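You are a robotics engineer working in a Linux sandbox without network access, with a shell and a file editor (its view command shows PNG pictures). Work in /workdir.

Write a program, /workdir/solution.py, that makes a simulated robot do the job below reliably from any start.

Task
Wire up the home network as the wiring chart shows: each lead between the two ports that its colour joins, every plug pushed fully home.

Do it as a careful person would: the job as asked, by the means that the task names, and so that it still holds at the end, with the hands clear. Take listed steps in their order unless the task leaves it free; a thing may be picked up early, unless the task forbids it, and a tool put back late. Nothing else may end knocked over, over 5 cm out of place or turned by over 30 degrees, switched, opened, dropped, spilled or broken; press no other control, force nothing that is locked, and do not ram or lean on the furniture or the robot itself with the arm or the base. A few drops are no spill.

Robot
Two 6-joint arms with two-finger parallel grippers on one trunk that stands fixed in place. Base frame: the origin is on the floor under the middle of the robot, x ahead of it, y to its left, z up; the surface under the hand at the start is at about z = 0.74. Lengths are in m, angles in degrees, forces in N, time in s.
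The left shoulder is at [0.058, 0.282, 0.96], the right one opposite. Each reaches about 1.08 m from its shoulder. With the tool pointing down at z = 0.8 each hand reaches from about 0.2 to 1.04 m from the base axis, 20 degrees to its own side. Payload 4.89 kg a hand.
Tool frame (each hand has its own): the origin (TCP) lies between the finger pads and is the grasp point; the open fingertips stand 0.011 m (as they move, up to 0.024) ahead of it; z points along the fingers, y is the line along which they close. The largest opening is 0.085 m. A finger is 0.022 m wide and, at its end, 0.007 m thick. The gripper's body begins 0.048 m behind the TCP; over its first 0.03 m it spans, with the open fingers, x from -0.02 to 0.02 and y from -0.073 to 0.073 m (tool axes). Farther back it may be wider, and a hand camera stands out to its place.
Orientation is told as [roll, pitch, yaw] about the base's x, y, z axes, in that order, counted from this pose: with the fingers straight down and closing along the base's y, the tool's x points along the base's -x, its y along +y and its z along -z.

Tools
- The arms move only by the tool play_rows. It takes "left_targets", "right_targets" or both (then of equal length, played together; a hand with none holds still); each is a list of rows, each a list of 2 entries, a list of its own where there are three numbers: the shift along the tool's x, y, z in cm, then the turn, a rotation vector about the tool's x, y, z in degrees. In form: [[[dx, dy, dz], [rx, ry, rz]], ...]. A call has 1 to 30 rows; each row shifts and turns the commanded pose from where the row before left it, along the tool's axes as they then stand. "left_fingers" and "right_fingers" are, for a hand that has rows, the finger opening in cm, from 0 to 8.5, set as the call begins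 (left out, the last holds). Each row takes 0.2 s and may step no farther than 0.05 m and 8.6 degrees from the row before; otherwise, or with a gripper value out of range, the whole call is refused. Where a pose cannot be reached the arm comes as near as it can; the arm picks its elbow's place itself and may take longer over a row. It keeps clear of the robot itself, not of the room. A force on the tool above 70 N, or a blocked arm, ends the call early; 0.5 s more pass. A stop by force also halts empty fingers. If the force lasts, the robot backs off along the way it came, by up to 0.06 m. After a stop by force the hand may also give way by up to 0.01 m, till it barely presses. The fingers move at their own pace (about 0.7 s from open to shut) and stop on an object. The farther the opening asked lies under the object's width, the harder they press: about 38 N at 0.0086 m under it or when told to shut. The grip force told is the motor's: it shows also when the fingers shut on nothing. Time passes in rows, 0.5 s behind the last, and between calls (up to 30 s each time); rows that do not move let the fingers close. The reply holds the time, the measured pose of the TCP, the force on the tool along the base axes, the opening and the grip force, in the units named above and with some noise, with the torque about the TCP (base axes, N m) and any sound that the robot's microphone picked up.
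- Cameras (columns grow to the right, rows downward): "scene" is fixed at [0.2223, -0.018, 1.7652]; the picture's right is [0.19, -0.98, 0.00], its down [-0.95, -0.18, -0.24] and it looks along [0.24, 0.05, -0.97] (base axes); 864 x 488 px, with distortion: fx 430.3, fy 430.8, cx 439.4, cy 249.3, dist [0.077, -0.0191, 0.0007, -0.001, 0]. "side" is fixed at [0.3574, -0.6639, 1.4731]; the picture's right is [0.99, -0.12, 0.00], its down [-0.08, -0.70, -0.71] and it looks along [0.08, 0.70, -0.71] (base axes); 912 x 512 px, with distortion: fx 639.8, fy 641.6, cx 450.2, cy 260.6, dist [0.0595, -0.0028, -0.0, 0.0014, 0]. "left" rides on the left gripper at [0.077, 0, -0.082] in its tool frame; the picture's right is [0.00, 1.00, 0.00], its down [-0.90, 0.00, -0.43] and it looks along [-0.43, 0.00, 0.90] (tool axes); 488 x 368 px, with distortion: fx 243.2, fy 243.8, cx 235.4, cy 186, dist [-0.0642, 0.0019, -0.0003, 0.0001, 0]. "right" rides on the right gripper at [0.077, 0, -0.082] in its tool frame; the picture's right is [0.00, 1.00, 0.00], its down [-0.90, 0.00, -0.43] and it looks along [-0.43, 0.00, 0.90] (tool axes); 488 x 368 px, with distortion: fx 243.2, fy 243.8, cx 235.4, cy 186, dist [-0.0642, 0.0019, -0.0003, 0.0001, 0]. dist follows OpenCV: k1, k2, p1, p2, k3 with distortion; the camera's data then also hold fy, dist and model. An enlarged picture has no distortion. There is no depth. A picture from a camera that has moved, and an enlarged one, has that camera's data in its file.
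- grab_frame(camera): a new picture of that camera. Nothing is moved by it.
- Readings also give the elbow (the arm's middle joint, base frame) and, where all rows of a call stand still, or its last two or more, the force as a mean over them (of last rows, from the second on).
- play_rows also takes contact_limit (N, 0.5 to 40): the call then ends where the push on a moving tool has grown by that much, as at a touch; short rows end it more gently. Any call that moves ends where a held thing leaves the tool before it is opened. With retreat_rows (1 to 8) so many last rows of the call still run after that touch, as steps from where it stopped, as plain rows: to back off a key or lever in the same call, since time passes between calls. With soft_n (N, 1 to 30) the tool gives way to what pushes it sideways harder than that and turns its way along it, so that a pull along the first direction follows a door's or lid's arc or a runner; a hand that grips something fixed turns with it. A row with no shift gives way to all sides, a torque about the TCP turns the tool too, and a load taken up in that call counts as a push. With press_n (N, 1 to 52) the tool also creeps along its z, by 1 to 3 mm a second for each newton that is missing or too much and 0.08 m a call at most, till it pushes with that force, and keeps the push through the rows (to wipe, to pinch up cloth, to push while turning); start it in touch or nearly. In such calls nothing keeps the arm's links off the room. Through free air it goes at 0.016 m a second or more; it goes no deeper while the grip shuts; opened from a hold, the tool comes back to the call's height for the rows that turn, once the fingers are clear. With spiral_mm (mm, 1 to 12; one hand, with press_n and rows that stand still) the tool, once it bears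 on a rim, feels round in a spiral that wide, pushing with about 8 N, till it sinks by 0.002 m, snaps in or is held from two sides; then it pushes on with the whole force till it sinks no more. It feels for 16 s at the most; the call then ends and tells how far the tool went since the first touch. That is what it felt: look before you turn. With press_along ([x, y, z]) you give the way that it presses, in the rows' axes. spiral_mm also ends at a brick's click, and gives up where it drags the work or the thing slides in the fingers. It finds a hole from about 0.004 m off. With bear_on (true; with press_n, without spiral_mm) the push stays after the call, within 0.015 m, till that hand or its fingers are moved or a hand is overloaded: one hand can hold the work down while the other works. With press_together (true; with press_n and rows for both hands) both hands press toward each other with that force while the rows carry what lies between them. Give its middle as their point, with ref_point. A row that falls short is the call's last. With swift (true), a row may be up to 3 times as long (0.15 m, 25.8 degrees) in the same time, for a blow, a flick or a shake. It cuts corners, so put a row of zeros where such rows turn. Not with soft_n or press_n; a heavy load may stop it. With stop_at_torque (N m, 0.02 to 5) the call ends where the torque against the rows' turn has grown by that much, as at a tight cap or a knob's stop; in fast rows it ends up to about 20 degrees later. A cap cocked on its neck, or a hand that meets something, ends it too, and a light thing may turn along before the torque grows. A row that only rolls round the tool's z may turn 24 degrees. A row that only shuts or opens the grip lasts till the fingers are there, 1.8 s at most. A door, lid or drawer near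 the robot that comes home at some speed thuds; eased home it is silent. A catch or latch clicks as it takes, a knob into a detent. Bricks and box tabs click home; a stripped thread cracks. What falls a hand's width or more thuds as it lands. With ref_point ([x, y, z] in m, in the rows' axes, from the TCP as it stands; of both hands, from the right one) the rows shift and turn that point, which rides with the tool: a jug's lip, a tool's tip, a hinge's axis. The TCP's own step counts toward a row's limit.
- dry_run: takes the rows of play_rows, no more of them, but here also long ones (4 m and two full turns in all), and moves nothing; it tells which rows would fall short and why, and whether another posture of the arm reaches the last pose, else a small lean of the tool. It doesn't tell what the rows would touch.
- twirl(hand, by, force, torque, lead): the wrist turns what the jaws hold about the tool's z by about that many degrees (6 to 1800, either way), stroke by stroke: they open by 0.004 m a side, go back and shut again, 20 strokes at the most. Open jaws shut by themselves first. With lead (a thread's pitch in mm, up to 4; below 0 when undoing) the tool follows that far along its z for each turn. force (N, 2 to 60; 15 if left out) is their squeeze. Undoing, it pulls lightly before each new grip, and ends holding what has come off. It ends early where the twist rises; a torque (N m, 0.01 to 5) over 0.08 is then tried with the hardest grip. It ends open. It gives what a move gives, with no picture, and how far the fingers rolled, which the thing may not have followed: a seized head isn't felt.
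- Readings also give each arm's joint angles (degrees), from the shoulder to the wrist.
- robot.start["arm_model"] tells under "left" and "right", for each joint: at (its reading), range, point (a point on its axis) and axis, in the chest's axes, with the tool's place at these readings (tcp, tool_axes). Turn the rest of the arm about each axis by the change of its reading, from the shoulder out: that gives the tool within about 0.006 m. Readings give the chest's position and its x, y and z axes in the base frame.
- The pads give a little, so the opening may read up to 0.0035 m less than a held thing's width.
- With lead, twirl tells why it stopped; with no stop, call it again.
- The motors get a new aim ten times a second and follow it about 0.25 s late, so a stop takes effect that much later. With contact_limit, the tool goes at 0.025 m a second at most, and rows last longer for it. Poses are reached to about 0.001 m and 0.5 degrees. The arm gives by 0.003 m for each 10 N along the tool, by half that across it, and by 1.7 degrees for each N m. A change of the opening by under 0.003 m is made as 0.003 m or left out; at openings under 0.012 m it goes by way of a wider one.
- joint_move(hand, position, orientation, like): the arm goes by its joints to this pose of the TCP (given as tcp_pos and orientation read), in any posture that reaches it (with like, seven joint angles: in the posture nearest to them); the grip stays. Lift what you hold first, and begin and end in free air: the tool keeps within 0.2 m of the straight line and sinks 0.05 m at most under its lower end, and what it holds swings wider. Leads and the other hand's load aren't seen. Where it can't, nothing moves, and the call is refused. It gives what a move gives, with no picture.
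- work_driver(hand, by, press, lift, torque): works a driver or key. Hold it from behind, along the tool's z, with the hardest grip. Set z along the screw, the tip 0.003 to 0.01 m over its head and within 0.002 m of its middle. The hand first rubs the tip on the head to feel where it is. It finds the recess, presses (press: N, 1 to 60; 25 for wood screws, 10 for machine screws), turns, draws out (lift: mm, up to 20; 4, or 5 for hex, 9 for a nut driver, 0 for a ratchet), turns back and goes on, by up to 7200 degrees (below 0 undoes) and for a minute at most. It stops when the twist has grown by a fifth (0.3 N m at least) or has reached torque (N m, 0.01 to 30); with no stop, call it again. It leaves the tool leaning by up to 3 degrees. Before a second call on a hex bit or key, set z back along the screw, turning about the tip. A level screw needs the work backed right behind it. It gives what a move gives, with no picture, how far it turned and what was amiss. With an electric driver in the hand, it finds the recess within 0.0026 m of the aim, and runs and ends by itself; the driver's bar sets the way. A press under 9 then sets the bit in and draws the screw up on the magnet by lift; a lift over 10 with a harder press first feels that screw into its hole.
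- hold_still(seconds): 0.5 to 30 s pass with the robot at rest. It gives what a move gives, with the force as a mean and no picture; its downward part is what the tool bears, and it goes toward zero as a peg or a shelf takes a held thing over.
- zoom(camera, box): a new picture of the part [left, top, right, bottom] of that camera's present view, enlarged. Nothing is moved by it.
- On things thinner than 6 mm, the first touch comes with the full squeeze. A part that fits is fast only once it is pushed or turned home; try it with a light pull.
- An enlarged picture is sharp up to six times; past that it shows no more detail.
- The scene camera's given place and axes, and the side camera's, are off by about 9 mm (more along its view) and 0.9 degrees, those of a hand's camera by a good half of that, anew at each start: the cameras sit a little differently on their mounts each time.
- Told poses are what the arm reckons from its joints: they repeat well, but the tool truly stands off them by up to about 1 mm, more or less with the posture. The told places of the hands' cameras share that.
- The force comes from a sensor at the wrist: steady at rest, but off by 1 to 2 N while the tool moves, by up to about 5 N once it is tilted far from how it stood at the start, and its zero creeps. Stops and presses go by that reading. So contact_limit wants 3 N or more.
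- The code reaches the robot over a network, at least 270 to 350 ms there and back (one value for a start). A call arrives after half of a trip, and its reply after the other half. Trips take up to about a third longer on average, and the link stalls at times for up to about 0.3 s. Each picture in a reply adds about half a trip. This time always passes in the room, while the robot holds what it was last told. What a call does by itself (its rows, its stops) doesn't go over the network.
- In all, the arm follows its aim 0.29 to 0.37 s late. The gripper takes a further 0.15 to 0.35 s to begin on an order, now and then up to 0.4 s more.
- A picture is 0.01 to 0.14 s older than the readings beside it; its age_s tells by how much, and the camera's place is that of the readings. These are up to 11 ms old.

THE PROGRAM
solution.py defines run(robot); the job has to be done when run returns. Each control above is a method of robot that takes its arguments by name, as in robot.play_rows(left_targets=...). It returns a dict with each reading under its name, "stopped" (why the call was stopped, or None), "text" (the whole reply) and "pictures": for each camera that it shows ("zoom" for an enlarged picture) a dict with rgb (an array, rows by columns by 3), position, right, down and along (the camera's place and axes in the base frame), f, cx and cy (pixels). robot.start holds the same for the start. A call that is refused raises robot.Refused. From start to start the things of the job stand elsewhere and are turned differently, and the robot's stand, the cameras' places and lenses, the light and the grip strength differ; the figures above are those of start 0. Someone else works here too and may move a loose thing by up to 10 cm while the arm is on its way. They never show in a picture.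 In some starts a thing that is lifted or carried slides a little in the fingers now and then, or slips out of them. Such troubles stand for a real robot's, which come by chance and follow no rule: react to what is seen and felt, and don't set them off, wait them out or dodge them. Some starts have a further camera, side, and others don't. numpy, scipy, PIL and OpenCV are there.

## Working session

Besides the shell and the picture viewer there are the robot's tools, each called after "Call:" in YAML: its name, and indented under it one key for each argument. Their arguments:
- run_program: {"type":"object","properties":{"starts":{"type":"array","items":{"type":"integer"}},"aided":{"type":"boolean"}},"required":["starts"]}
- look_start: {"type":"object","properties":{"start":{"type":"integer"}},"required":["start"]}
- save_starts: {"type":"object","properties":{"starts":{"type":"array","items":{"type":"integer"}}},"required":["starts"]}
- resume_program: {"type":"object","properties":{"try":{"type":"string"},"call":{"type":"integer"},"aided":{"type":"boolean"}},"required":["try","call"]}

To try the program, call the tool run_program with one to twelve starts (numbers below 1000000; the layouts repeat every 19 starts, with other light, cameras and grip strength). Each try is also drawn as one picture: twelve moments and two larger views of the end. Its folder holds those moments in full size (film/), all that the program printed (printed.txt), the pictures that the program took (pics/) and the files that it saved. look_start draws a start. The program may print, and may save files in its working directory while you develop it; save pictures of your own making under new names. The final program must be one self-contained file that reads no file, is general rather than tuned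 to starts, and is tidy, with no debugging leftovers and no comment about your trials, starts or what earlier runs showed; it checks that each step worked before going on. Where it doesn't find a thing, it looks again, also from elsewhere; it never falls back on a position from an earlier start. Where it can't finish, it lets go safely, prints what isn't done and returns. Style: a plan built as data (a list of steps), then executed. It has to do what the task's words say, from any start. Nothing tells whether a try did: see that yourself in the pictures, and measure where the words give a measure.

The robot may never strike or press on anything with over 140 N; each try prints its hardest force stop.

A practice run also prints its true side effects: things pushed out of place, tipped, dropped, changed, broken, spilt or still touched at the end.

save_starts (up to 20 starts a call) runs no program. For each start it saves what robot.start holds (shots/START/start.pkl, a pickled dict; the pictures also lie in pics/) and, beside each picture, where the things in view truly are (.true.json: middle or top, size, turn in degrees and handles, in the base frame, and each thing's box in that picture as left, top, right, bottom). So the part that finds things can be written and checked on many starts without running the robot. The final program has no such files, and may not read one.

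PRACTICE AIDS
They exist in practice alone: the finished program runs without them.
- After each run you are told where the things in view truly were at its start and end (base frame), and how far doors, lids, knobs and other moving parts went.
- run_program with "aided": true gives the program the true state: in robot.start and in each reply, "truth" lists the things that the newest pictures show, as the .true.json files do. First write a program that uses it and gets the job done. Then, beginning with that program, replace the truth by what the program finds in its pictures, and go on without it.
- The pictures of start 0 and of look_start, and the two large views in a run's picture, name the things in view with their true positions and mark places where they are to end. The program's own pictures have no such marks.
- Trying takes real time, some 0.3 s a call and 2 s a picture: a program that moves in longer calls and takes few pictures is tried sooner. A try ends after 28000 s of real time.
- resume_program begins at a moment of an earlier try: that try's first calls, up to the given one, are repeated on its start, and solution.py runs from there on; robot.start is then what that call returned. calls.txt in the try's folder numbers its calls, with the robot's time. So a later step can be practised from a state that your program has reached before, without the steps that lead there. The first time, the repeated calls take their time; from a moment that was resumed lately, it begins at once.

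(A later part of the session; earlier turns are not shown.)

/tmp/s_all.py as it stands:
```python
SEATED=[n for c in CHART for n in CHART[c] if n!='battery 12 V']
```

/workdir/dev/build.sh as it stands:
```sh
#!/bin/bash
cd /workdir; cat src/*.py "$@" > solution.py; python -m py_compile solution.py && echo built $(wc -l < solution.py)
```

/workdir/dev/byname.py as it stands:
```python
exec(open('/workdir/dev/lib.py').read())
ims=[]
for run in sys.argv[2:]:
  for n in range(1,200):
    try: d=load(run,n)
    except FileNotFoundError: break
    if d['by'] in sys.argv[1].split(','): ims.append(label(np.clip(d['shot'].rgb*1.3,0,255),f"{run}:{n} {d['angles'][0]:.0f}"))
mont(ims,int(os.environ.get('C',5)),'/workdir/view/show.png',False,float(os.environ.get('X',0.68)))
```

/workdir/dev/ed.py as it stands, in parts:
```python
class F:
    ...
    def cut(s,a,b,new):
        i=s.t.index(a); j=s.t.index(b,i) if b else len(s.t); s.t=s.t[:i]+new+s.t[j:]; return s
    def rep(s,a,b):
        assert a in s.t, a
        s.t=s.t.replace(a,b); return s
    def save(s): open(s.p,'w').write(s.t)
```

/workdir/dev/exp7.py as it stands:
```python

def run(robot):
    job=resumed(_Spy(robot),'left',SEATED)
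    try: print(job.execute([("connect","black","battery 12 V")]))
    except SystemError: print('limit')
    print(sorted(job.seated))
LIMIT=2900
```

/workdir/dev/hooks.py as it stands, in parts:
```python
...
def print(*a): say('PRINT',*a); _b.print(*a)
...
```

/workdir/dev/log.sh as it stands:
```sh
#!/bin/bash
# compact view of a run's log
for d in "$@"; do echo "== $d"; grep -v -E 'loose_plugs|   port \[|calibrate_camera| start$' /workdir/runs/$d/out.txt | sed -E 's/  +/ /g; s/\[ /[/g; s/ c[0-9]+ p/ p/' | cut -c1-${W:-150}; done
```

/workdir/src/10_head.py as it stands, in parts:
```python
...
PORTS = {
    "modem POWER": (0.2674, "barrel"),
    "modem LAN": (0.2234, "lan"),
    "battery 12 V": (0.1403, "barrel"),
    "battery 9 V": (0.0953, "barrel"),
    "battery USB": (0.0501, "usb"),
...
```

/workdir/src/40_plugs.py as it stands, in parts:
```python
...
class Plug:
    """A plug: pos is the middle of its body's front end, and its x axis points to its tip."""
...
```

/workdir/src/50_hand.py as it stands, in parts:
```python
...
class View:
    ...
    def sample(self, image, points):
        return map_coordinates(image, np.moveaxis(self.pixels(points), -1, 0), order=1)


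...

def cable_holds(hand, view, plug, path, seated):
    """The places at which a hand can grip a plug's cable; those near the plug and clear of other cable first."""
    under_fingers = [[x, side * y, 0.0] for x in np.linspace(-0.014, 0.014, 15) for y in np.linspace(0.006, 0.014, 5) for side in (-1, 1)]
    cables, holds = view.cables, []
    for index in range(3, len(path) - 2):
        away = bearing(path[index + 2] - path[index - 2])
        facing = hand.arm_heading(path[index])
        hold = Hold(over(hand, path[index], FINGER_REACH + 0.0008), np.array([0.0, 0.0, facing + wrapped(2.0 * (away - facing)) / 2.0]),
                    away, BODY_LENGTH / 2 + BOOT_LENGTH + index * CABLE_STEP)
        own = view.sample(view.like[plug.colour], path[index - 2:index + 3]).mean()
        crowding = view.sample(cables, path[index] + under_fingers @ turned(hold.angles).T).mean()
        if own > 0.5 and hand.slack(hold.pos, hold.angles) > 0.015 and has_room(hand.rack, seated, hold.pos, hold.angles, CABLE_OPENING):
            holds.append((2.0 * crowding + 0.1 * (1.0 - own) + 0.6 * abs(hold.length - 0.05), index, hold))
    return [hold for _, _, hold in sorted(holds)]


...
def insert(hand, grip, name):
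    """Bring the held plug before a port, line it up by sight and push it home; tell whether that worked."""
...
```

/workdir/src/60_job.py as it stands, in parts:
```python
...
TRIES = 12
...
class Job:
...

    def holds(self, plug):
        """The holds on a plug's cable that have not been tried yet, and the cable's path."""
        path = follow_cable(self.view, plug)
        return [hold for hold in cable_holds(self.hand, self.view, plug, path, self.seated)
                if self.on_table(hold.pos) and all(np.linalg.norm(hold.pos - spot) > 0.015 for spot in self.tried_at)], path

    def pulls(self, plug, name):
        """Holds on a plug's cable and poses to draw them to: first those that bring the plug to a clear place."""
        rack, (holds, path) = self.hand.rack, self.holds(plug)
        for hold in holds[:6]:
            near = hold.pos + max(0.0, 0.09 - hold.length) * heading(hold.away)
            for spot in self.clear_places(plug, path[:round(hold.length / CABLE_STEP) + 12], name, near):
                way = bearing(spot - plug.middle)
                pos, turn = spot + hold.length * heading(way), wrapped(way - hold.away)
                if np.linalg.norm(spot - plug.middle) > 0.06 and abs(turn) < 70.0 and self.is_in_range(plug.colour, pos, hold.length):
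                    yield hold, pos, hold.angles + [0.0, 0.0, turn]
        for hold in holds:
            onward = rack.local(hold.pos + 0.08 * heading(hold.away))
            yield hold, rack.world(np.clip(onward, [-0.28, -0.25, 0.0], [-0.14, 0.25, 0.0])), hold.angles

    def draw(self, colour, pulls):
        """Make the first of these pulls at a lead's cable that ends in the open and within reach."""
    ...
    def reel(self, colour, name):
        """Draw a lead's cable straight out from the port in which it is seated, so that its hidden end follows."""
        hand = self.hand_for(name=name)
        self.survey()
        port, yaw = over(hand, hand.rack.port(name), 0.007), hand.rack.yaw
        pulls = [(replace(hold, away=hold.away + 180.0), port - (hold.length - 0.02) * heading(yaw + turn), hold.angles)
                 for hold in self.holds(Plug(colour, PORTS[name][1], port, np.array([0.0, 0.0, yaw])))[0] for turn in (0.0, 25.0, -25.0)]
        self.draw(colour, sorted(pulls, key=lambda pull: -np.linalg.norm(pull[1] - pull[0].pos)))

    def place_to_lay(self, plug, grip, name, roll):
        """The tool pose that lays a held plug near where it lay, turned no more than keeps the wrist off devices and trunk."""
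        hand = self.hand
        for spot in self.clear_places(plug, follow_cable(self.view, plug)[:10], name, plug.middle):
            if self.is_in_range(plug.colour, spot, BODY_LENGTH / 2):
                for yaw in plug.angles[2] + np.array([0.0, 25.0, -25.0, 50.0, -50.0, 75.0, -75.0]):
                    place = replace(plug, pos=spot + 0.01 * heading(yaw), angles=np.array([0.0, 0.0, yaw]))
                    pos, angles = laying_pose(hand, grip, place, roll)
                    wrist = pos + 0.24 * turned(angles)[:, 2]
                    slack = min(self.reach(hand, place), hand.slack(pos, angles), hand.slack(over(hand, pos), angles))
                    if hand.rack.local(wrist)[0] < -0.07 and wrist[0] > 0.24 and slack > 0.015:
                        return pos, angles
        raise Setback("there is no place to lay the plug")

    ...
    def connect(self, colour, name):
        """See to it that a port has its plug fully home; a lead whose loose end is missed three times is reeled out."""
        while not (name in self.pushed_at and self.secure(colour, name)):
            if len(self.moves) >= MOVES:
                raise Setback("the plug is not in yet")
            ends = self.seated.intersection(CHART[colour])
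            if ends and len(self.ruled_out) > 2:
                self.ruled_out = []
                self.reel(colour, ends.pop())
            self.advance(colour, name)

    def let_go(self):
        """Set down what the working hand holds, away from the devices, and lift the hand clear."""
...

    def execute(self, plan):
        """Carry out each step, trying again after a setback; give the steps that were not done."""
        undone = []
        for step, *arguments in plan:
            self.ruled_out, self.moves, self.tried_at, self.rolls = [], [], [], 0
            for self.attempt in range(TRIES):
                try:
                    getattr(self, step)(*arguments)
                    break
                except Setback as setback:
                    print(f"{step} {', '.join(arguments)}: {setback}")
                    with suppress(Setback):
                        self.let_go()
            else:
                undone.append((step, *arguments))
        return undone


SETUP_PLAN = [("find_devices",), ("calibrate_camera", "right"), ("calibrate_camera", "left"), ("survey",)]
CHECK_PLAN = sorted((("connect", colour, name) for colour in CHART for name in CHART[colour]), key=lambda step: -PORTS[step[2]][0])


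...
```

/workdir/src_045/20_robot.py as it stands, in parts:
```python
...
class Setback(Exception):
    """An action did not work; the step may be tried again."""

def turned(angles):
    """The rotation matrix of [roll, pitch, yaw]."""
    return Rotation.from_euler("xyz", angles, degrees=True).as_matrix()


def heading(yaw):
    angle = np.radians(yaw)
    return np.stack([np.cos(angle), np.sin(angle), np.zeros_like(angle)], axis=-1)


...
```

```bash
cd /workdir && W=170 dev/log.sh 049_start115 | grep -v "stop at" | tail -60; python dev/groups.py 049/115
```

```text
== 049_start115
[719 p6] examine left <black barrel [656. -87.2 747.8] [0. 0. -90.] s0.89> SETBACK no loose plug where one seemed to lie
[719 p6] PRINT connect black, battery 12 V: no loose plug where one seemed to lie
[744 p12] examine left -> <black barrel [652.3 -22. 749.7] [0.1 18.7 80. ] s0.70> no truth
[744 p12] moves ['drag', 'tug']
[770 p12] slide left [0.64 -0.022 0.78 ] [0. 0. -0.018] [-0.024 -0.034 -0. ] -> None 
[790 p18] examine left -> <black barrel [652.6 -26. 748.6] [-0.4 12.1 80.3] s0.71> no truth
[790 p18] moves ['drag', 'tug']
[814 p18] slide left [0.64 -0.026 0.779] [0. 0. -0.018] [-0.024 -0.034 -0. ] -> None 
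[835 p24] examine left -> <black barrel [652.4 -27.6 747.9] [-0.2 8.9 80.3] s0.70> no truth
[835 p24] moves ['drag', 'tug']
[852 p26] locate_cable left black <hold [595. -8.] away 101 len 0.228> -> [0.582 -0.011 0.785] 
[861 p26] cable width 0.0017 z 45.7
[874 p26] tug left black <hold [595. -8.] away 101 len 0.228> [0.518 0.07 0.783] [0. 0. -78.749] -> None 
[896 p32] examine left -> <black barrel [623.9 -90.8 777.2] [17.8 23.1 15.5] s0.56> no truth
[896 p32] moves ['tug']
[906 p34] locate_cable left black <hold [565. -104.] away 137 len 0.068> -> [0.575 -0.092 0.745] 
[913 p34] tug left black <hold [565. -104.] away 137 len 0.068> [0.431 0.109 0.783] [0. 0. -45.935] SETBACK the fingers came down on something
[913 p34] PRINT connect black, battery 12 V: the fingers came down on something
[936 p40] examine left <black barrel [642. -84.2 747.8] [0. 0. 20.] s0.75> SETBACK no loose plug where one seemed to lie
[936 p40] PRINT connect black, battery 12 V: no loose plug where one seemed to lie
[963 p46] examine left <black barrel [628. -93.2 747.8] [0. 0. 180.] s0.68> SETBACK no loose plug where one seemed to lie
[963 p46] PRINT connect black, battery 12 V: no loose plug where one seemed to lie
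[992 p52] examine left <black barrel [660. -103.2 747.8] [0. 0. -0.] s0.55> SETBACK no loose plug where one seemed to lie
[992 p52] PRINT connect black, battery 12 V: no loose plug where one seemed to lie
[1012 p58] locate_cable left black <hold [514. 46.] away 106 len 0.293> -> [0.514 0.046 0.745] 
[1022 p58] cable width 0.002 z 24.4
[1042 p58] tug left black <hold [514. 46.] away 106 len 0.293> [0.385 0.277 0.783] [0. 0. -73.517] -> None 
[1062 p64] examine left -> <black barrel [508. 124.2 746.8] [-17.5 0. 3.8] s0.72> no truth
[1075 p65] pick left -> <grip [16.4 -0. -19.83] p-0.4 roll0> w 0.0168 z 26.0 s0.56 no truth
[1096 p65] put_down left [0.502 0.119 0.768] [0. 0.393 3.78 ] -> None 
[1115 p71] examine left -> <black barrel [504.1 123.4 746.8] [-6.5 0. 19.9] s0.60> no truth
[1115 p71] moves ['part']
[1140 p71] slide left [0.504 0.123 0.777] [0. 0. 19.949] [-0.049 -0.003 0. ] -> None 
[1159 p77] examine left -> <black barrel [505.7 118. 746.8] [-5.7 0. 17.5] s0.54> no truth
[1172 p78] pick left -> <grip [14.88 0. -18.36] p-0.0 roll0> w 0.0168 z 24.4 s0.48 no truth
[1193 p78] put_down left [0.503 0.118 0.767] [0. 0.025 17.533] -> None 
[1212 p84] examine left -> <black barrel [505.2 121.5 746.8] [-6.6 0. 31.3] s0.55> no truth
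[1212 p84] moves ['tug', 'fetch']
[1218 p86] locate_cable left black <hold [463. 98.] away -165 len 0.048> -> [0.463 0.098 0.747] 
[1228 p86] cable width 0.002 z 25.2
[1240 p86] tug left black <hold [463. 98.] away -165 len 0.048> [0.382 0.087 0.783] [0. 0. 15.67] -> None 
[1260 p92] examine left -> <black barrel [429.1 84.8 746.8] [-3.7 0. 5.3] s0.94> no truth
[1272 p93] pick left -> <grip [14.11 0. -17.99] p-0.1 roll0> w 0.0119 z 24.0 s0.75 no truth
[1290 p94] measure_grip left -> (<grip [14.51 -0.2 -18.06] p-0.0 roll0> ) s0.69 moved [0.4 -0.2 -0.1] [0.1 0. -0.4] no truth
[1307 p94] push dy,dz [0.4 -1. ] [0.7 0.8] gap:force 10.6:1 7.0:4 5.4:8 3.3:15 -0.6:15 -1.5:25 -1.6:36 -1.7:1
[1313 p94] insert left battery 12 V -> True 
[1315 p95] plug_in_port left black battery 12 V -> <black barrel [647.4 150.3 786.8] [-0. -0. -0.3] s0.61> gap -2.6
[1315 p95] PRINT []
[1315 p95] PRINT ['battery 12 V', 'drive LAN', 'modem POWER', 'router LAN 1']
398:403,405,407,409; 416:422,424; 427:433,435; 440:445,447; 450:455,457; 469:474,476,480; 493:498,500; 511:516,518,522; 533:539,541,543,545; 556:561,563,567,573,587
```

```bash
cd /workdir && dev/build.sh dev/hooks.py dev/state_046_115.py /tmp/s_all.py dev/exp7.py && grep -n "" runs/046_start115/calls.txt | sed -n '760,768p' | cut -c1-150
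```

```text
built 1814
760:760 1980.7 s zoom
761:761 1983.5 s play_rows
762:762 1983.9 s zoom
763:763 1991.4 s play_rows
764:764 1994.4 s play_rows
765:765 1994.7 s zoom
766:766 1995.2 s zoom
767:767 1995.7 s zoom
768:768 1996.2 s zoom
```

Call:
resume_program:
  try: "046_start115"
  call: 764

```text
start 115: the program ran to its end; ended at 2412 s after 171 calls; force stops 0; side effects: none; picture: runs/050_start115/film.png
truly, at the start (base frame, m): black lead middle [0.48, 0.158, 0.743]; black plug middle [0.463, 0.298, 0.746], turned 4.0 degrees; black plug middle [0.504, 0.297, 0.746], turned -2.0 degrees; red lead middle [0.312, -0.026, 0.742]; red plug middle [0.339, -0.165, 0.746], turned -161.0 degrees; red plug middle [0.377, -0.151, 0.746], turned -161.0 degrees; white lead middle [0.353, 0.173, 0.742]; white plug middle [0.382, 0.311, 0.745], turned -20.0 degrees; white plug middle [0.419, 0.298, 0.746], turned -20.0 degrees; blue lead middle [0.494, -0.092, 0.742]; blue plug middle [0.49, -0.235, 0.746], turned -173.0 degrees; blue plug middle [0.529, -0.23, 0.746], turned -173.0 degrees; yellow lead middle [0.53, 0.161, 0.744]; yellow plug middle [0.606, 0.284, 0.746], turned -37.0 degrees; yellow plug middle [0.639, 0.251, 0.746], turned -43.0 degrees; folded red t-shirt middle [0.494, 0.511, 0.792], turned -90.0 degrees
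truly, at the end (base frame, m): black lead middle [0.542, 0.097, 0.761]; black plug middle [0.627, -0.087, 0.79], turned 90.0 degrees; black plug middle [0.645, 0.277, 0.786], turned 91.0 degrees; red lead middle [0.516, 0.058, 0.769]; red plug middle [0.645, 0.105, 0.786], turned -91.0 degrees; red plug middle [0.645, -0.015, 0.786], turned -91.0 degrees; white lead middle [0.555, -0.085, 0.77]; white plug middle [0.644, 0.059, 0.785], turned -86.0 degrees; white plug middle [0.645, -0.219, 0.786], turned -92.0 degrees; blue lead middle [0.544, 0.087, 0.763]; blue plug middle [0.646, 0.233, 0.786], turned -89.0 degrees; blue plug middle [0.646, -0.057, 0.786], turned -92.0 degrees; yellow lead middle [0.549, -0.139, 0.774]; yellow plug middle [0.646, -0.101, 0.786], turned -92.0 degrees; yellow plug middle [0.646, -0.262, 0.786], turned 90.0 degrees; wiring chart middle [0.893, 0.019, 0.948], turned -91.0 degrees
connect black, battery 12 V: no loose plug where one seemed to lie
connect black, battery 12 V: no loose plug where one seemed to lie
connect black, battery 12 V: no loose plug where one seemed to lie
connect black, battery 12 V: the fingers came down on something
connect black, battery 12 V: no loose plug where one seemed to lie
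connect black, battery 12 V: no loose plug where one seemed to lie
connect black, battery 12 V: no loose plug where one seemed to lie
connect black, battery 12 V: the fingers shut on nothing
connect black, battery 12 V: no loose plug where one seemed to lie
connect black, battery 12 V: no loose plug where one seemed to lie
connect black, battery 12 V: no loose plug where one seemed to lie
connect black, battery 12 V: the fingers shut on nothing
[('connect', 'black', 'battery 12 V')]
['battery 9 V', 'battery USB', 'drive LAN', 'drive POWER', 'modem LAN', 'modem POWER', 'router LAN 1', 'router POWER', 'router WAN']
```

```bash
cd /workdir && W=170 dev/log.sh 050_start115 | grep -v "no loose plug" | tail -40; python dev/groups.py 050/115; python dev/byname.py locate_cable 050_start115; cp view/show.png view/a.png
```

```text
== 050_start115
[2080 p24] locate_cable left black <hold [576. 18.] away 100 len 0.293> -> [0.575 0.018 0.75 ] 
[2087 p24] stop at [575.8 18. 773.1] [0.9 2.2 2.4] w 0.0128
[2088 p24] tug left black <hold [576. 18.] away 100 len 0.293> [0.385 0.277 0.783] [0. 0. -79.521] SETBACK the fingers came down on something
[2088 p24] PRINT connect black, battery 12 V: the fingers came down on something
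[2185 p48] locate_cable left black <hold [574. 34.] away 94 len 0.273> -> [0.574 0.034 0.745] 
[2193 p48] stop at [574.4 33. 770.1] [0.9 2.7 2.2] w 0.0128
[2197 p48] cable width 0.0 z 30.3
[2197 p48] tug left black <hold [574. 34.] away 94 len 0.273> [0.405 0.277 0.783] [0. 0. -85.521] SETBACK the fingers shut on nothing
[2197 p48] PRINT connect black, battery 12 V: the fingers shut on nothing
[2333 p72] locate_cable left black <hold [576. 63.] away 84 len 0.248> -> [0.576 0.063 0.745] 
[2344 p72] cable width 0.0023 z 25.5
[2351 p72] stop at [526.7 153.8 784.1] [-0.5 1. 0.6] w 0.0023
[2357 p72] tug left black <hold [576. 63.] away 84 len 0.248> [0.43 0.277 0.783] [0. 0. -96.018] -> None 
[2382 p78] examine left -> <black barrel [627.8 -85.6 773.4] [5. 5. -5.4] s0.55> no truth
[2382 p78] moves ['tug']
[2392 p80] locate_cable left black <hold [552. -26.] away 118 len 0.103> -> [0.548 -0.027 0.762] 
[2400 p80] stop at [549.1 -27.2 768.5] [0.4 2.6 2.5] w 0.0136
[2403 p80] cable width 0.0 z 28.2
[2403 p80] tug left black <hold [552. -26.] away 118 len 0.103> [0.394 0.211 0.783] [0. 0. -51.774] SETBACK the fingers shut on nothing
[2403 p80] PRINT connect black, battery 12 V: the fingers shut on nothing
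[2411 p80] PRINT [('connect', 'black', 'battery 12 V')]
[2411 p80] PRINT ['battery 9 V', 'battery USB', 'drive LAN', 'drive POWER', 'modem LAN', 'modem POWER', 'router LAN 1', 'router POWER', 'router WAN']
883:888,890; 893:898,900; 903:908,910; 913:918,920; 931:936,938; 941:946,948; 951:961,963; 970:976,978; 989:995,997,999,1001
```

View /workdir/view/a.png

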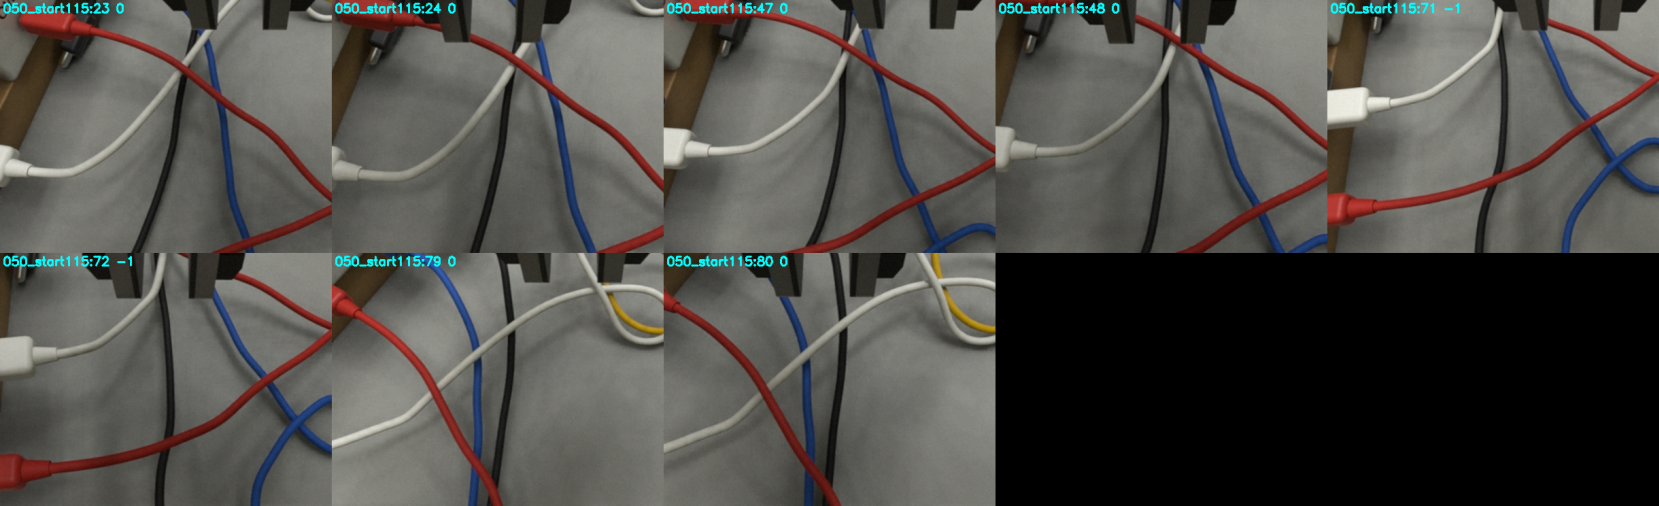

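```bash
cd /workdir && python - <<'E'
import sys; sys.path.insert(0,'dev')
from ed import F
f=F('src/50_hand.py')
f.rep('''def cable_holds(hand, view, plug, path, seated):
    """The places at which a hand can grip a plug's cable; those near the plug and clear of other cable first."""''',
'''def cable_holds(hand, view, plug, path, seated, length):
    """The places at which a hand can grip a plug's cable; first those that are clear of other cable and that far along it."""''')
f.rep("0.6 * abs(hold.length - 0.05), index, hold))","0.6 * abs(hold.length - length), index, hold))")
f.rep('''        crowding = view.sample(cables, path[index] + under_fingers @ turned(hold.angles).T).mean()''','''        clutter = view.sample(cables, path[index] + under_fingers @ turned(hold.angles).T).mean()''')
f.rep("holds.append((2.0 * crowding + ","holds.append((2.0 * clutter + ")
f.save()
f=F('src/60_job.py')
f.rep('''    def holds(self, plug):
        """The holds on a plug's cable that have not been tried yet, and the cable's path."""''','''    def holds(self, plug, length):
        """The holds on a plug's cable, about that far along it, that have not been tried yet; and the cable's path."""''')
f.rep("cable_holds(self.hand, self.view, plug, path, self.seated)","cable_holds(self.hand, self.view, plug, path, self.seated, length)")
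f.rep("self.hand.rack, self.holds(plug)","self.hand.rack, self.holds(plug, 0.05)")
f.cut('''        pulls = [(replace(hold, away=hold.away + 180.0)''','''
    def place_to_lay''','''        holds, _ = self.holds(Plug(colour, PORTS[name][1], port, np.array([0.0, 0.0, yaw])), 0.3)
        pulls = [(replace(hold, away=hold.away + 180.0), port - (hold.length - 0.02) * heading(yaw + turn), hold.angles)
                 for hold in holds for turn in (0.0, 25.0, -25.0)]
        self.draw(colour, [pull for pull in pulls if np.linalg.norm(pull[1] - pull[0].pos) > 0.08])
''')
f.rep('raise Setback("the plug is not in yet")','raise DeadEnd("the plug is not in yet")')
f.cut('    def execute(self, plan):','\n\nSETUP_PLAN','''    def carry_out(self, step, *arguments):
        """Do one step, trying again after a setback; tell whether it got done."""
        self.ruled_out, self.moves, self.tried_at, self.rolls = [], [], [], 0
        for self.attempt in range(TRIES):
            try:
                getattr(self, step)(*arguments)
                return True
            except Setback as setback:
                print(f"{step} {', '.join(arguments)}: {setback}")
                with suppress(Setback):
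                    self.let_go()
                if isinstance(setback, DeadEnd):
                    break
        return False

    def execute(self, plan):
        """Go through a plan; give the steps that were not done."""
        return [step for step in plan if not self.carry_out(*step)]
''')
f.save()
f=F('src/20_robot.py')
f.rep('''def turned(angles):''','''class DeadEnd(Setback):
    """A step has used up its moves, so that trying it again now would not help."""


def turned(angles):''')
f.save()
E
grep -rn "cable_holds\|\.holds(" src dev/hooks.py | cut -c1-170; dev/build.sh dev/hooks.py dev/state_046_115.py /tmp/s_all.py dev/exp7.py
```

```text
src/50_hand.py:305:def cable_holds(hand, view, plug, path, seated, length):
src/60_job.py:191:        return [hold for hold in cable_holds(self.hand, self.view, plug, path, self.seated, length)
src/60_job.py:196:        rack, (holds, path) = self.hand.rack, self.holds(plug, 0.05)
src/60_job.py:227:        holds, _ = self.holds(Plug(colour, PORTS[name][1], port, np.array([0.0, 0.0, yaw])), 0.3)
src/20_robot.py:69:        return cv2.remap(self.rgb, pixels, None, cv2.INTER_LINEAR, borderMode=cv2.BORDER_REPLICATE), self.holds(pixels)
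src/40_plugs.py:159:        keep = shot.holds(where, 6.0)
built 1821
```

Call:
resume_program:
  try: "046_start115"
  call: 764

```text
start 115: the program ran to its end; ended at 2611 s after 259 calls; force stops 0; side effects: none; picture: runs/051_start115/film.png
truly, at the start (base frame, m): black lead middle [0.48, 0.158, 0.743]; black plug middle [0.463, 0.298, 0.746], turned 4.0 degrees; black plug middle [0.504, 0.297, 0.746], turned -2.0 degrees; red lead middle [0.312, -0.026, 0.742]; red plug middle [0.339, -0.165, 0.746], turned -161.0 degrees; red plug middle [0.377, -0.151, 0.746], turned -161.0 degrees; white lead middle [0.353, 0.173, 0.742]; white plug middle [0.382, 0.311, 0.745], turned -20.0 degrees; white plug middle [0.419, 0.298, 0.746], turned -20.0 degrees; blue lead middle [0.494, -0.092, 0.742]; blue plug middle [0.49, -0.235, 0.746], turned -173.0 degrees; blue plug middle [0.529, -0.23, 0.746], turned -173.0 degrees; yellow lead middle [0.53, 0.161, 0.744]; yellow plug middle [0.606, 0.284, 0.746], turned -37.0 degrees; yellow plug middle [0.639, 0.251, 0.746], turned -43.0 degrees; folded red t-shirt middle [0.494, 0.511, 0.792], turned -90.0 degrees
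truly, at the end (base frame, m): black lead middle [0.513, 0.218, 0.766]; black plug middle [0.645, 0.15, 0.786], turned -165.0 degrees; black plug middle [0.645, 0.277, 0.786], turned 89.0 degrees; red lead middle [0.516, 0.068, 0.767]; red plug middle [0.645, 0.105, 0.786], turned -90.0 degrees; red plug middle [0.644, -0.014, 0.786], turned -93.0 degrees; white lead middle [0.558, -0.084, 0.77]; white plug middle [0.644, 0.059, 0.785], turned -87.0 degrees; white plug middle [0.645, -0.219, 0.786], turned -92.0 degrees; blue lead middle [0.544, 0.088, 0.762]; blue plug middle [0.646, 0.233, 0.786], turned -89.0 degrees; blue plug middle [0.646, -0.057, 0.786], turned -92.0 degrees; yellow lead middle [0.551, -0.139, 0.774]; yellow plug middle [0.646, -0.101, 0.786], turned -92.0 degrees; yellow plug middle [0.646, -0.262, 0.786], turned 90.0 degrees; wiring chart middle [0.893, 0.019, 0.948], turned -91.0 degrees
connect black, battery 12 V: no loose plug where one seemed to lie
connect black, battery 12 V: no loose plug where one seemed to lie
connect black, battery 12 V: no loose plug where one seemed to lie
connect black, battery 12 V: the fingers shut on nothing
connect black, battery 12 V: no loose plug where one seemed to lie
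connect black, battery 12 V: no loose plug where one seemed to lie
connect black, battery 12 V: no loose plug where one seemed to lie
connect black, battery 12 V: the lead is caught
[]
['battery 12 V', 'battery 9 V', 'battery USB', 'drive LAN', 'drive POWER', 'modem LAN', 'modem POWER', 'router LAN 1', 'router POWER', 'router WAN']
```

```bash
cd /workdir && W=170 dev/log.sh 051_start115 | grep -v "no loose plug" | tail -50
```

```text
== 051_start115
[2075 p24] locate_cable left black <hold [575. 31.] away 91 len 0.278> -> [0.574 0.031 0.745] 
[2084 p24] stop at [575.4 30.7 769.4] [0.7 3.6 3.6] w 0.0128
[2087 p24] cable width 0.0 z 29.6
[2087 p24] tug left black <hold [575. 31.] away 91 len 0.278> [0.4 0.277 0.783] [0. 0. -88.519] SETBACK the fingers shut on nothing
[2087 p24] PRINT connect black, battery 12 V: the fingers shut on nothing
[2187 p48] locate_cable left black <hold [577. 63.] away 84 len 0.243> -> [0.576 0.063 0.745] 
[2197 p48] cable width 0.002 z 26.2
[2204 p48] stop at [527.9 153.6 785. ] [0.1 0.4 -0.5] w 0.0023
[2211 p48] tug left black <hold [577. 63.] away 84 len 0.243> [0.435 0.277 0.783] [0. 0. -96.018] -> None 
[2232 p54] examine left -> <black barrel [638.3 -80.9 767.9] [-2.5 -9.6 -12.5] s0.55> no truth
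[2232 p54] moves ['tug']
[2248 p56] locate_cable left black <hold [497. 134.] away 73 len 0.288> -> [0.497 0.134 0.745] 
[2259 p56] cable width 0.0032 z 24.6
[2271 p56] tug left black <hold [497. 134.] away 73 len 0.288> [0.518 0.211 0.783] [0. 0. -107.003] -> None 
[2292 p62] examine left -> <black barrel [605.2 -48.2 746.8] [-8.9 0. -5.8] s0.51> no truth
[2292 p62] moves ['tug']
[2300 p64] locate_cable left black <hold [543. -27.] away 131 len 0.068> -> [0.543 -0.027 0.75 ] 
[2311 p64] cable width 0.002 z 23.9
[2330 p64] tug left black <hold [543. -27.] away 131 len 0.068> [0.39 0.168 0.783] [0. 0. -45.149] -> None 
[2350 p70] examine left -> <black barrel [444. 110.3 746.8] [-7.1 0. -1.4] s0.43> no truth
[2350 p70] moves ['tug', 'fetch']
[2366 p71] stop at [429.2 110. 767.2] [0.3 1.3 0. ] w 0.0119
[2366 p71] pick left -> <grip [14.85 -0. -19.22] p0.2 roll0> w 0.0119 z 26.4 s0.44 no truth
[2370 p71] stop at [430.2 109.8 844. ] [3.9 -0.1 -1.6] w 0.0119
[2370 p71] insert left <grip [14.85 -0. -19.22] p0.2 roll0> battery 12 V SETBACK the lead is caught
[2370 p71] PRINT connect black, battery 12 V: the lead is caught
[2391 p74] plug_in_port left black battery 12 V -> None 
[2410 p80] examine left -> <black barrel [432.5 112.8 746.8] [-11.7 -0. 14.2] s0.67> no truth
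[2410 p80] moves ['part']
[2420 p80] stop at [431.3 111.6 779.5] [0.8 1.7 0.1] w 0.0
[2432 p80] slide left [0.432 0.113 0.777] [0. 0. 14.17] [-0.006 0.04 0. ] -> None 
[2451 p86] examine left -> <black barrel [432.9 111.1 746.8] [-11. 0. 13.3] s0.67> no truth
[2451 p86] moves ['tug', 'fetch']
[2456 p88] locate_cable left black <hold [386. 104.] away 171 len 0.048> -> [0.386 0.103 0.745] 
[2467 p88] cable width 0.002 z 24.7
[2480 p88] tug left black <hold [386. 104.] away 171 len 0.048> [0.339 0.178 0.783] [0. 0. -35.266] -> None 
[2500 p94] examine left -> <black barrel [380.1 166.5 746.8] [-9.4 0. -9.3] s0.60> no truth
[2513 p95] pick left -> <grip [14.41 -0. -18.13] p0.2 roll0> w 0.0168 z 24.1 s0.48 no truth
[2534 p95] put_down left [0.374 0.171 0.767] [0. -0.221 -9.314] -> None 
[2554 p101] examine left -> <black barrel [373.4 169.3 746.8] [-17.9 -0. -6.5] s1.00> no truth
[2566 p102] pick left -> <grip [15.37 -0. -17.47] p-0.5 roll0> w 0.0119 z 23.7 s0.97 no truth
[2586 p103] measure_grip left -> (<grip [15.51 -0.07 -17.52] p-0.5 roll0> ) s0.54 moved [0.1 -0.1 -0. ] [0. -0. -0.1] no truth
[2602 p103] push dy,dz [0.3 -0.7] [0.4 1.7] gap:force 10.9:0 7.0:2 5.0:4 2.7:13 -0.2:14 -2.1:21 -2.1:33 -2.2:2
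[2608 p103] insert left battery 12 V -> True 
[2610 p104] plug_in_port left black battery 12 V -> <black barrel [646.8 150. 786.8] [0. -0. -0.1] s0.58> gap -2.0
[2610 p104] PRINT []
[2610 p104] PRINT ['battery 12 V', 'battery 9 V', 'battery USB', 'drive LAN', 'drive POWER', 'modem LAN', 'modem POWER', 'router LAN 1', 'router POWER', 'router WAN']
```

```bash
cd /workdir && dev/build.sh && awk 'length>140{print FILENAME": "FNR": "length}' solution.py; (python -m pyflakes solution.py 2>&1 | head -5); cp solution.py dev/solution_052.py; rm -rf src_052; cp -r src src_052; grep -n "open(\|pickle\|truth" solution.py
```

```text
built 1673
python3.13: No module named pyflakes
1379:            if self.is_open(spot) and max(self.reach(hand, place, name) for hand in self.hands.values()) > 0.02:
1385:    def is_open(self, point):
1403:        ways = [way for way in heading(np.array(turns)) * [0.05, 0.04, 0.0] if self.is_open(plug.middle + frame @ way)]
1434:            if self.hand.slack(pos, angles) > 0.015 and self.is_open(pos):
```

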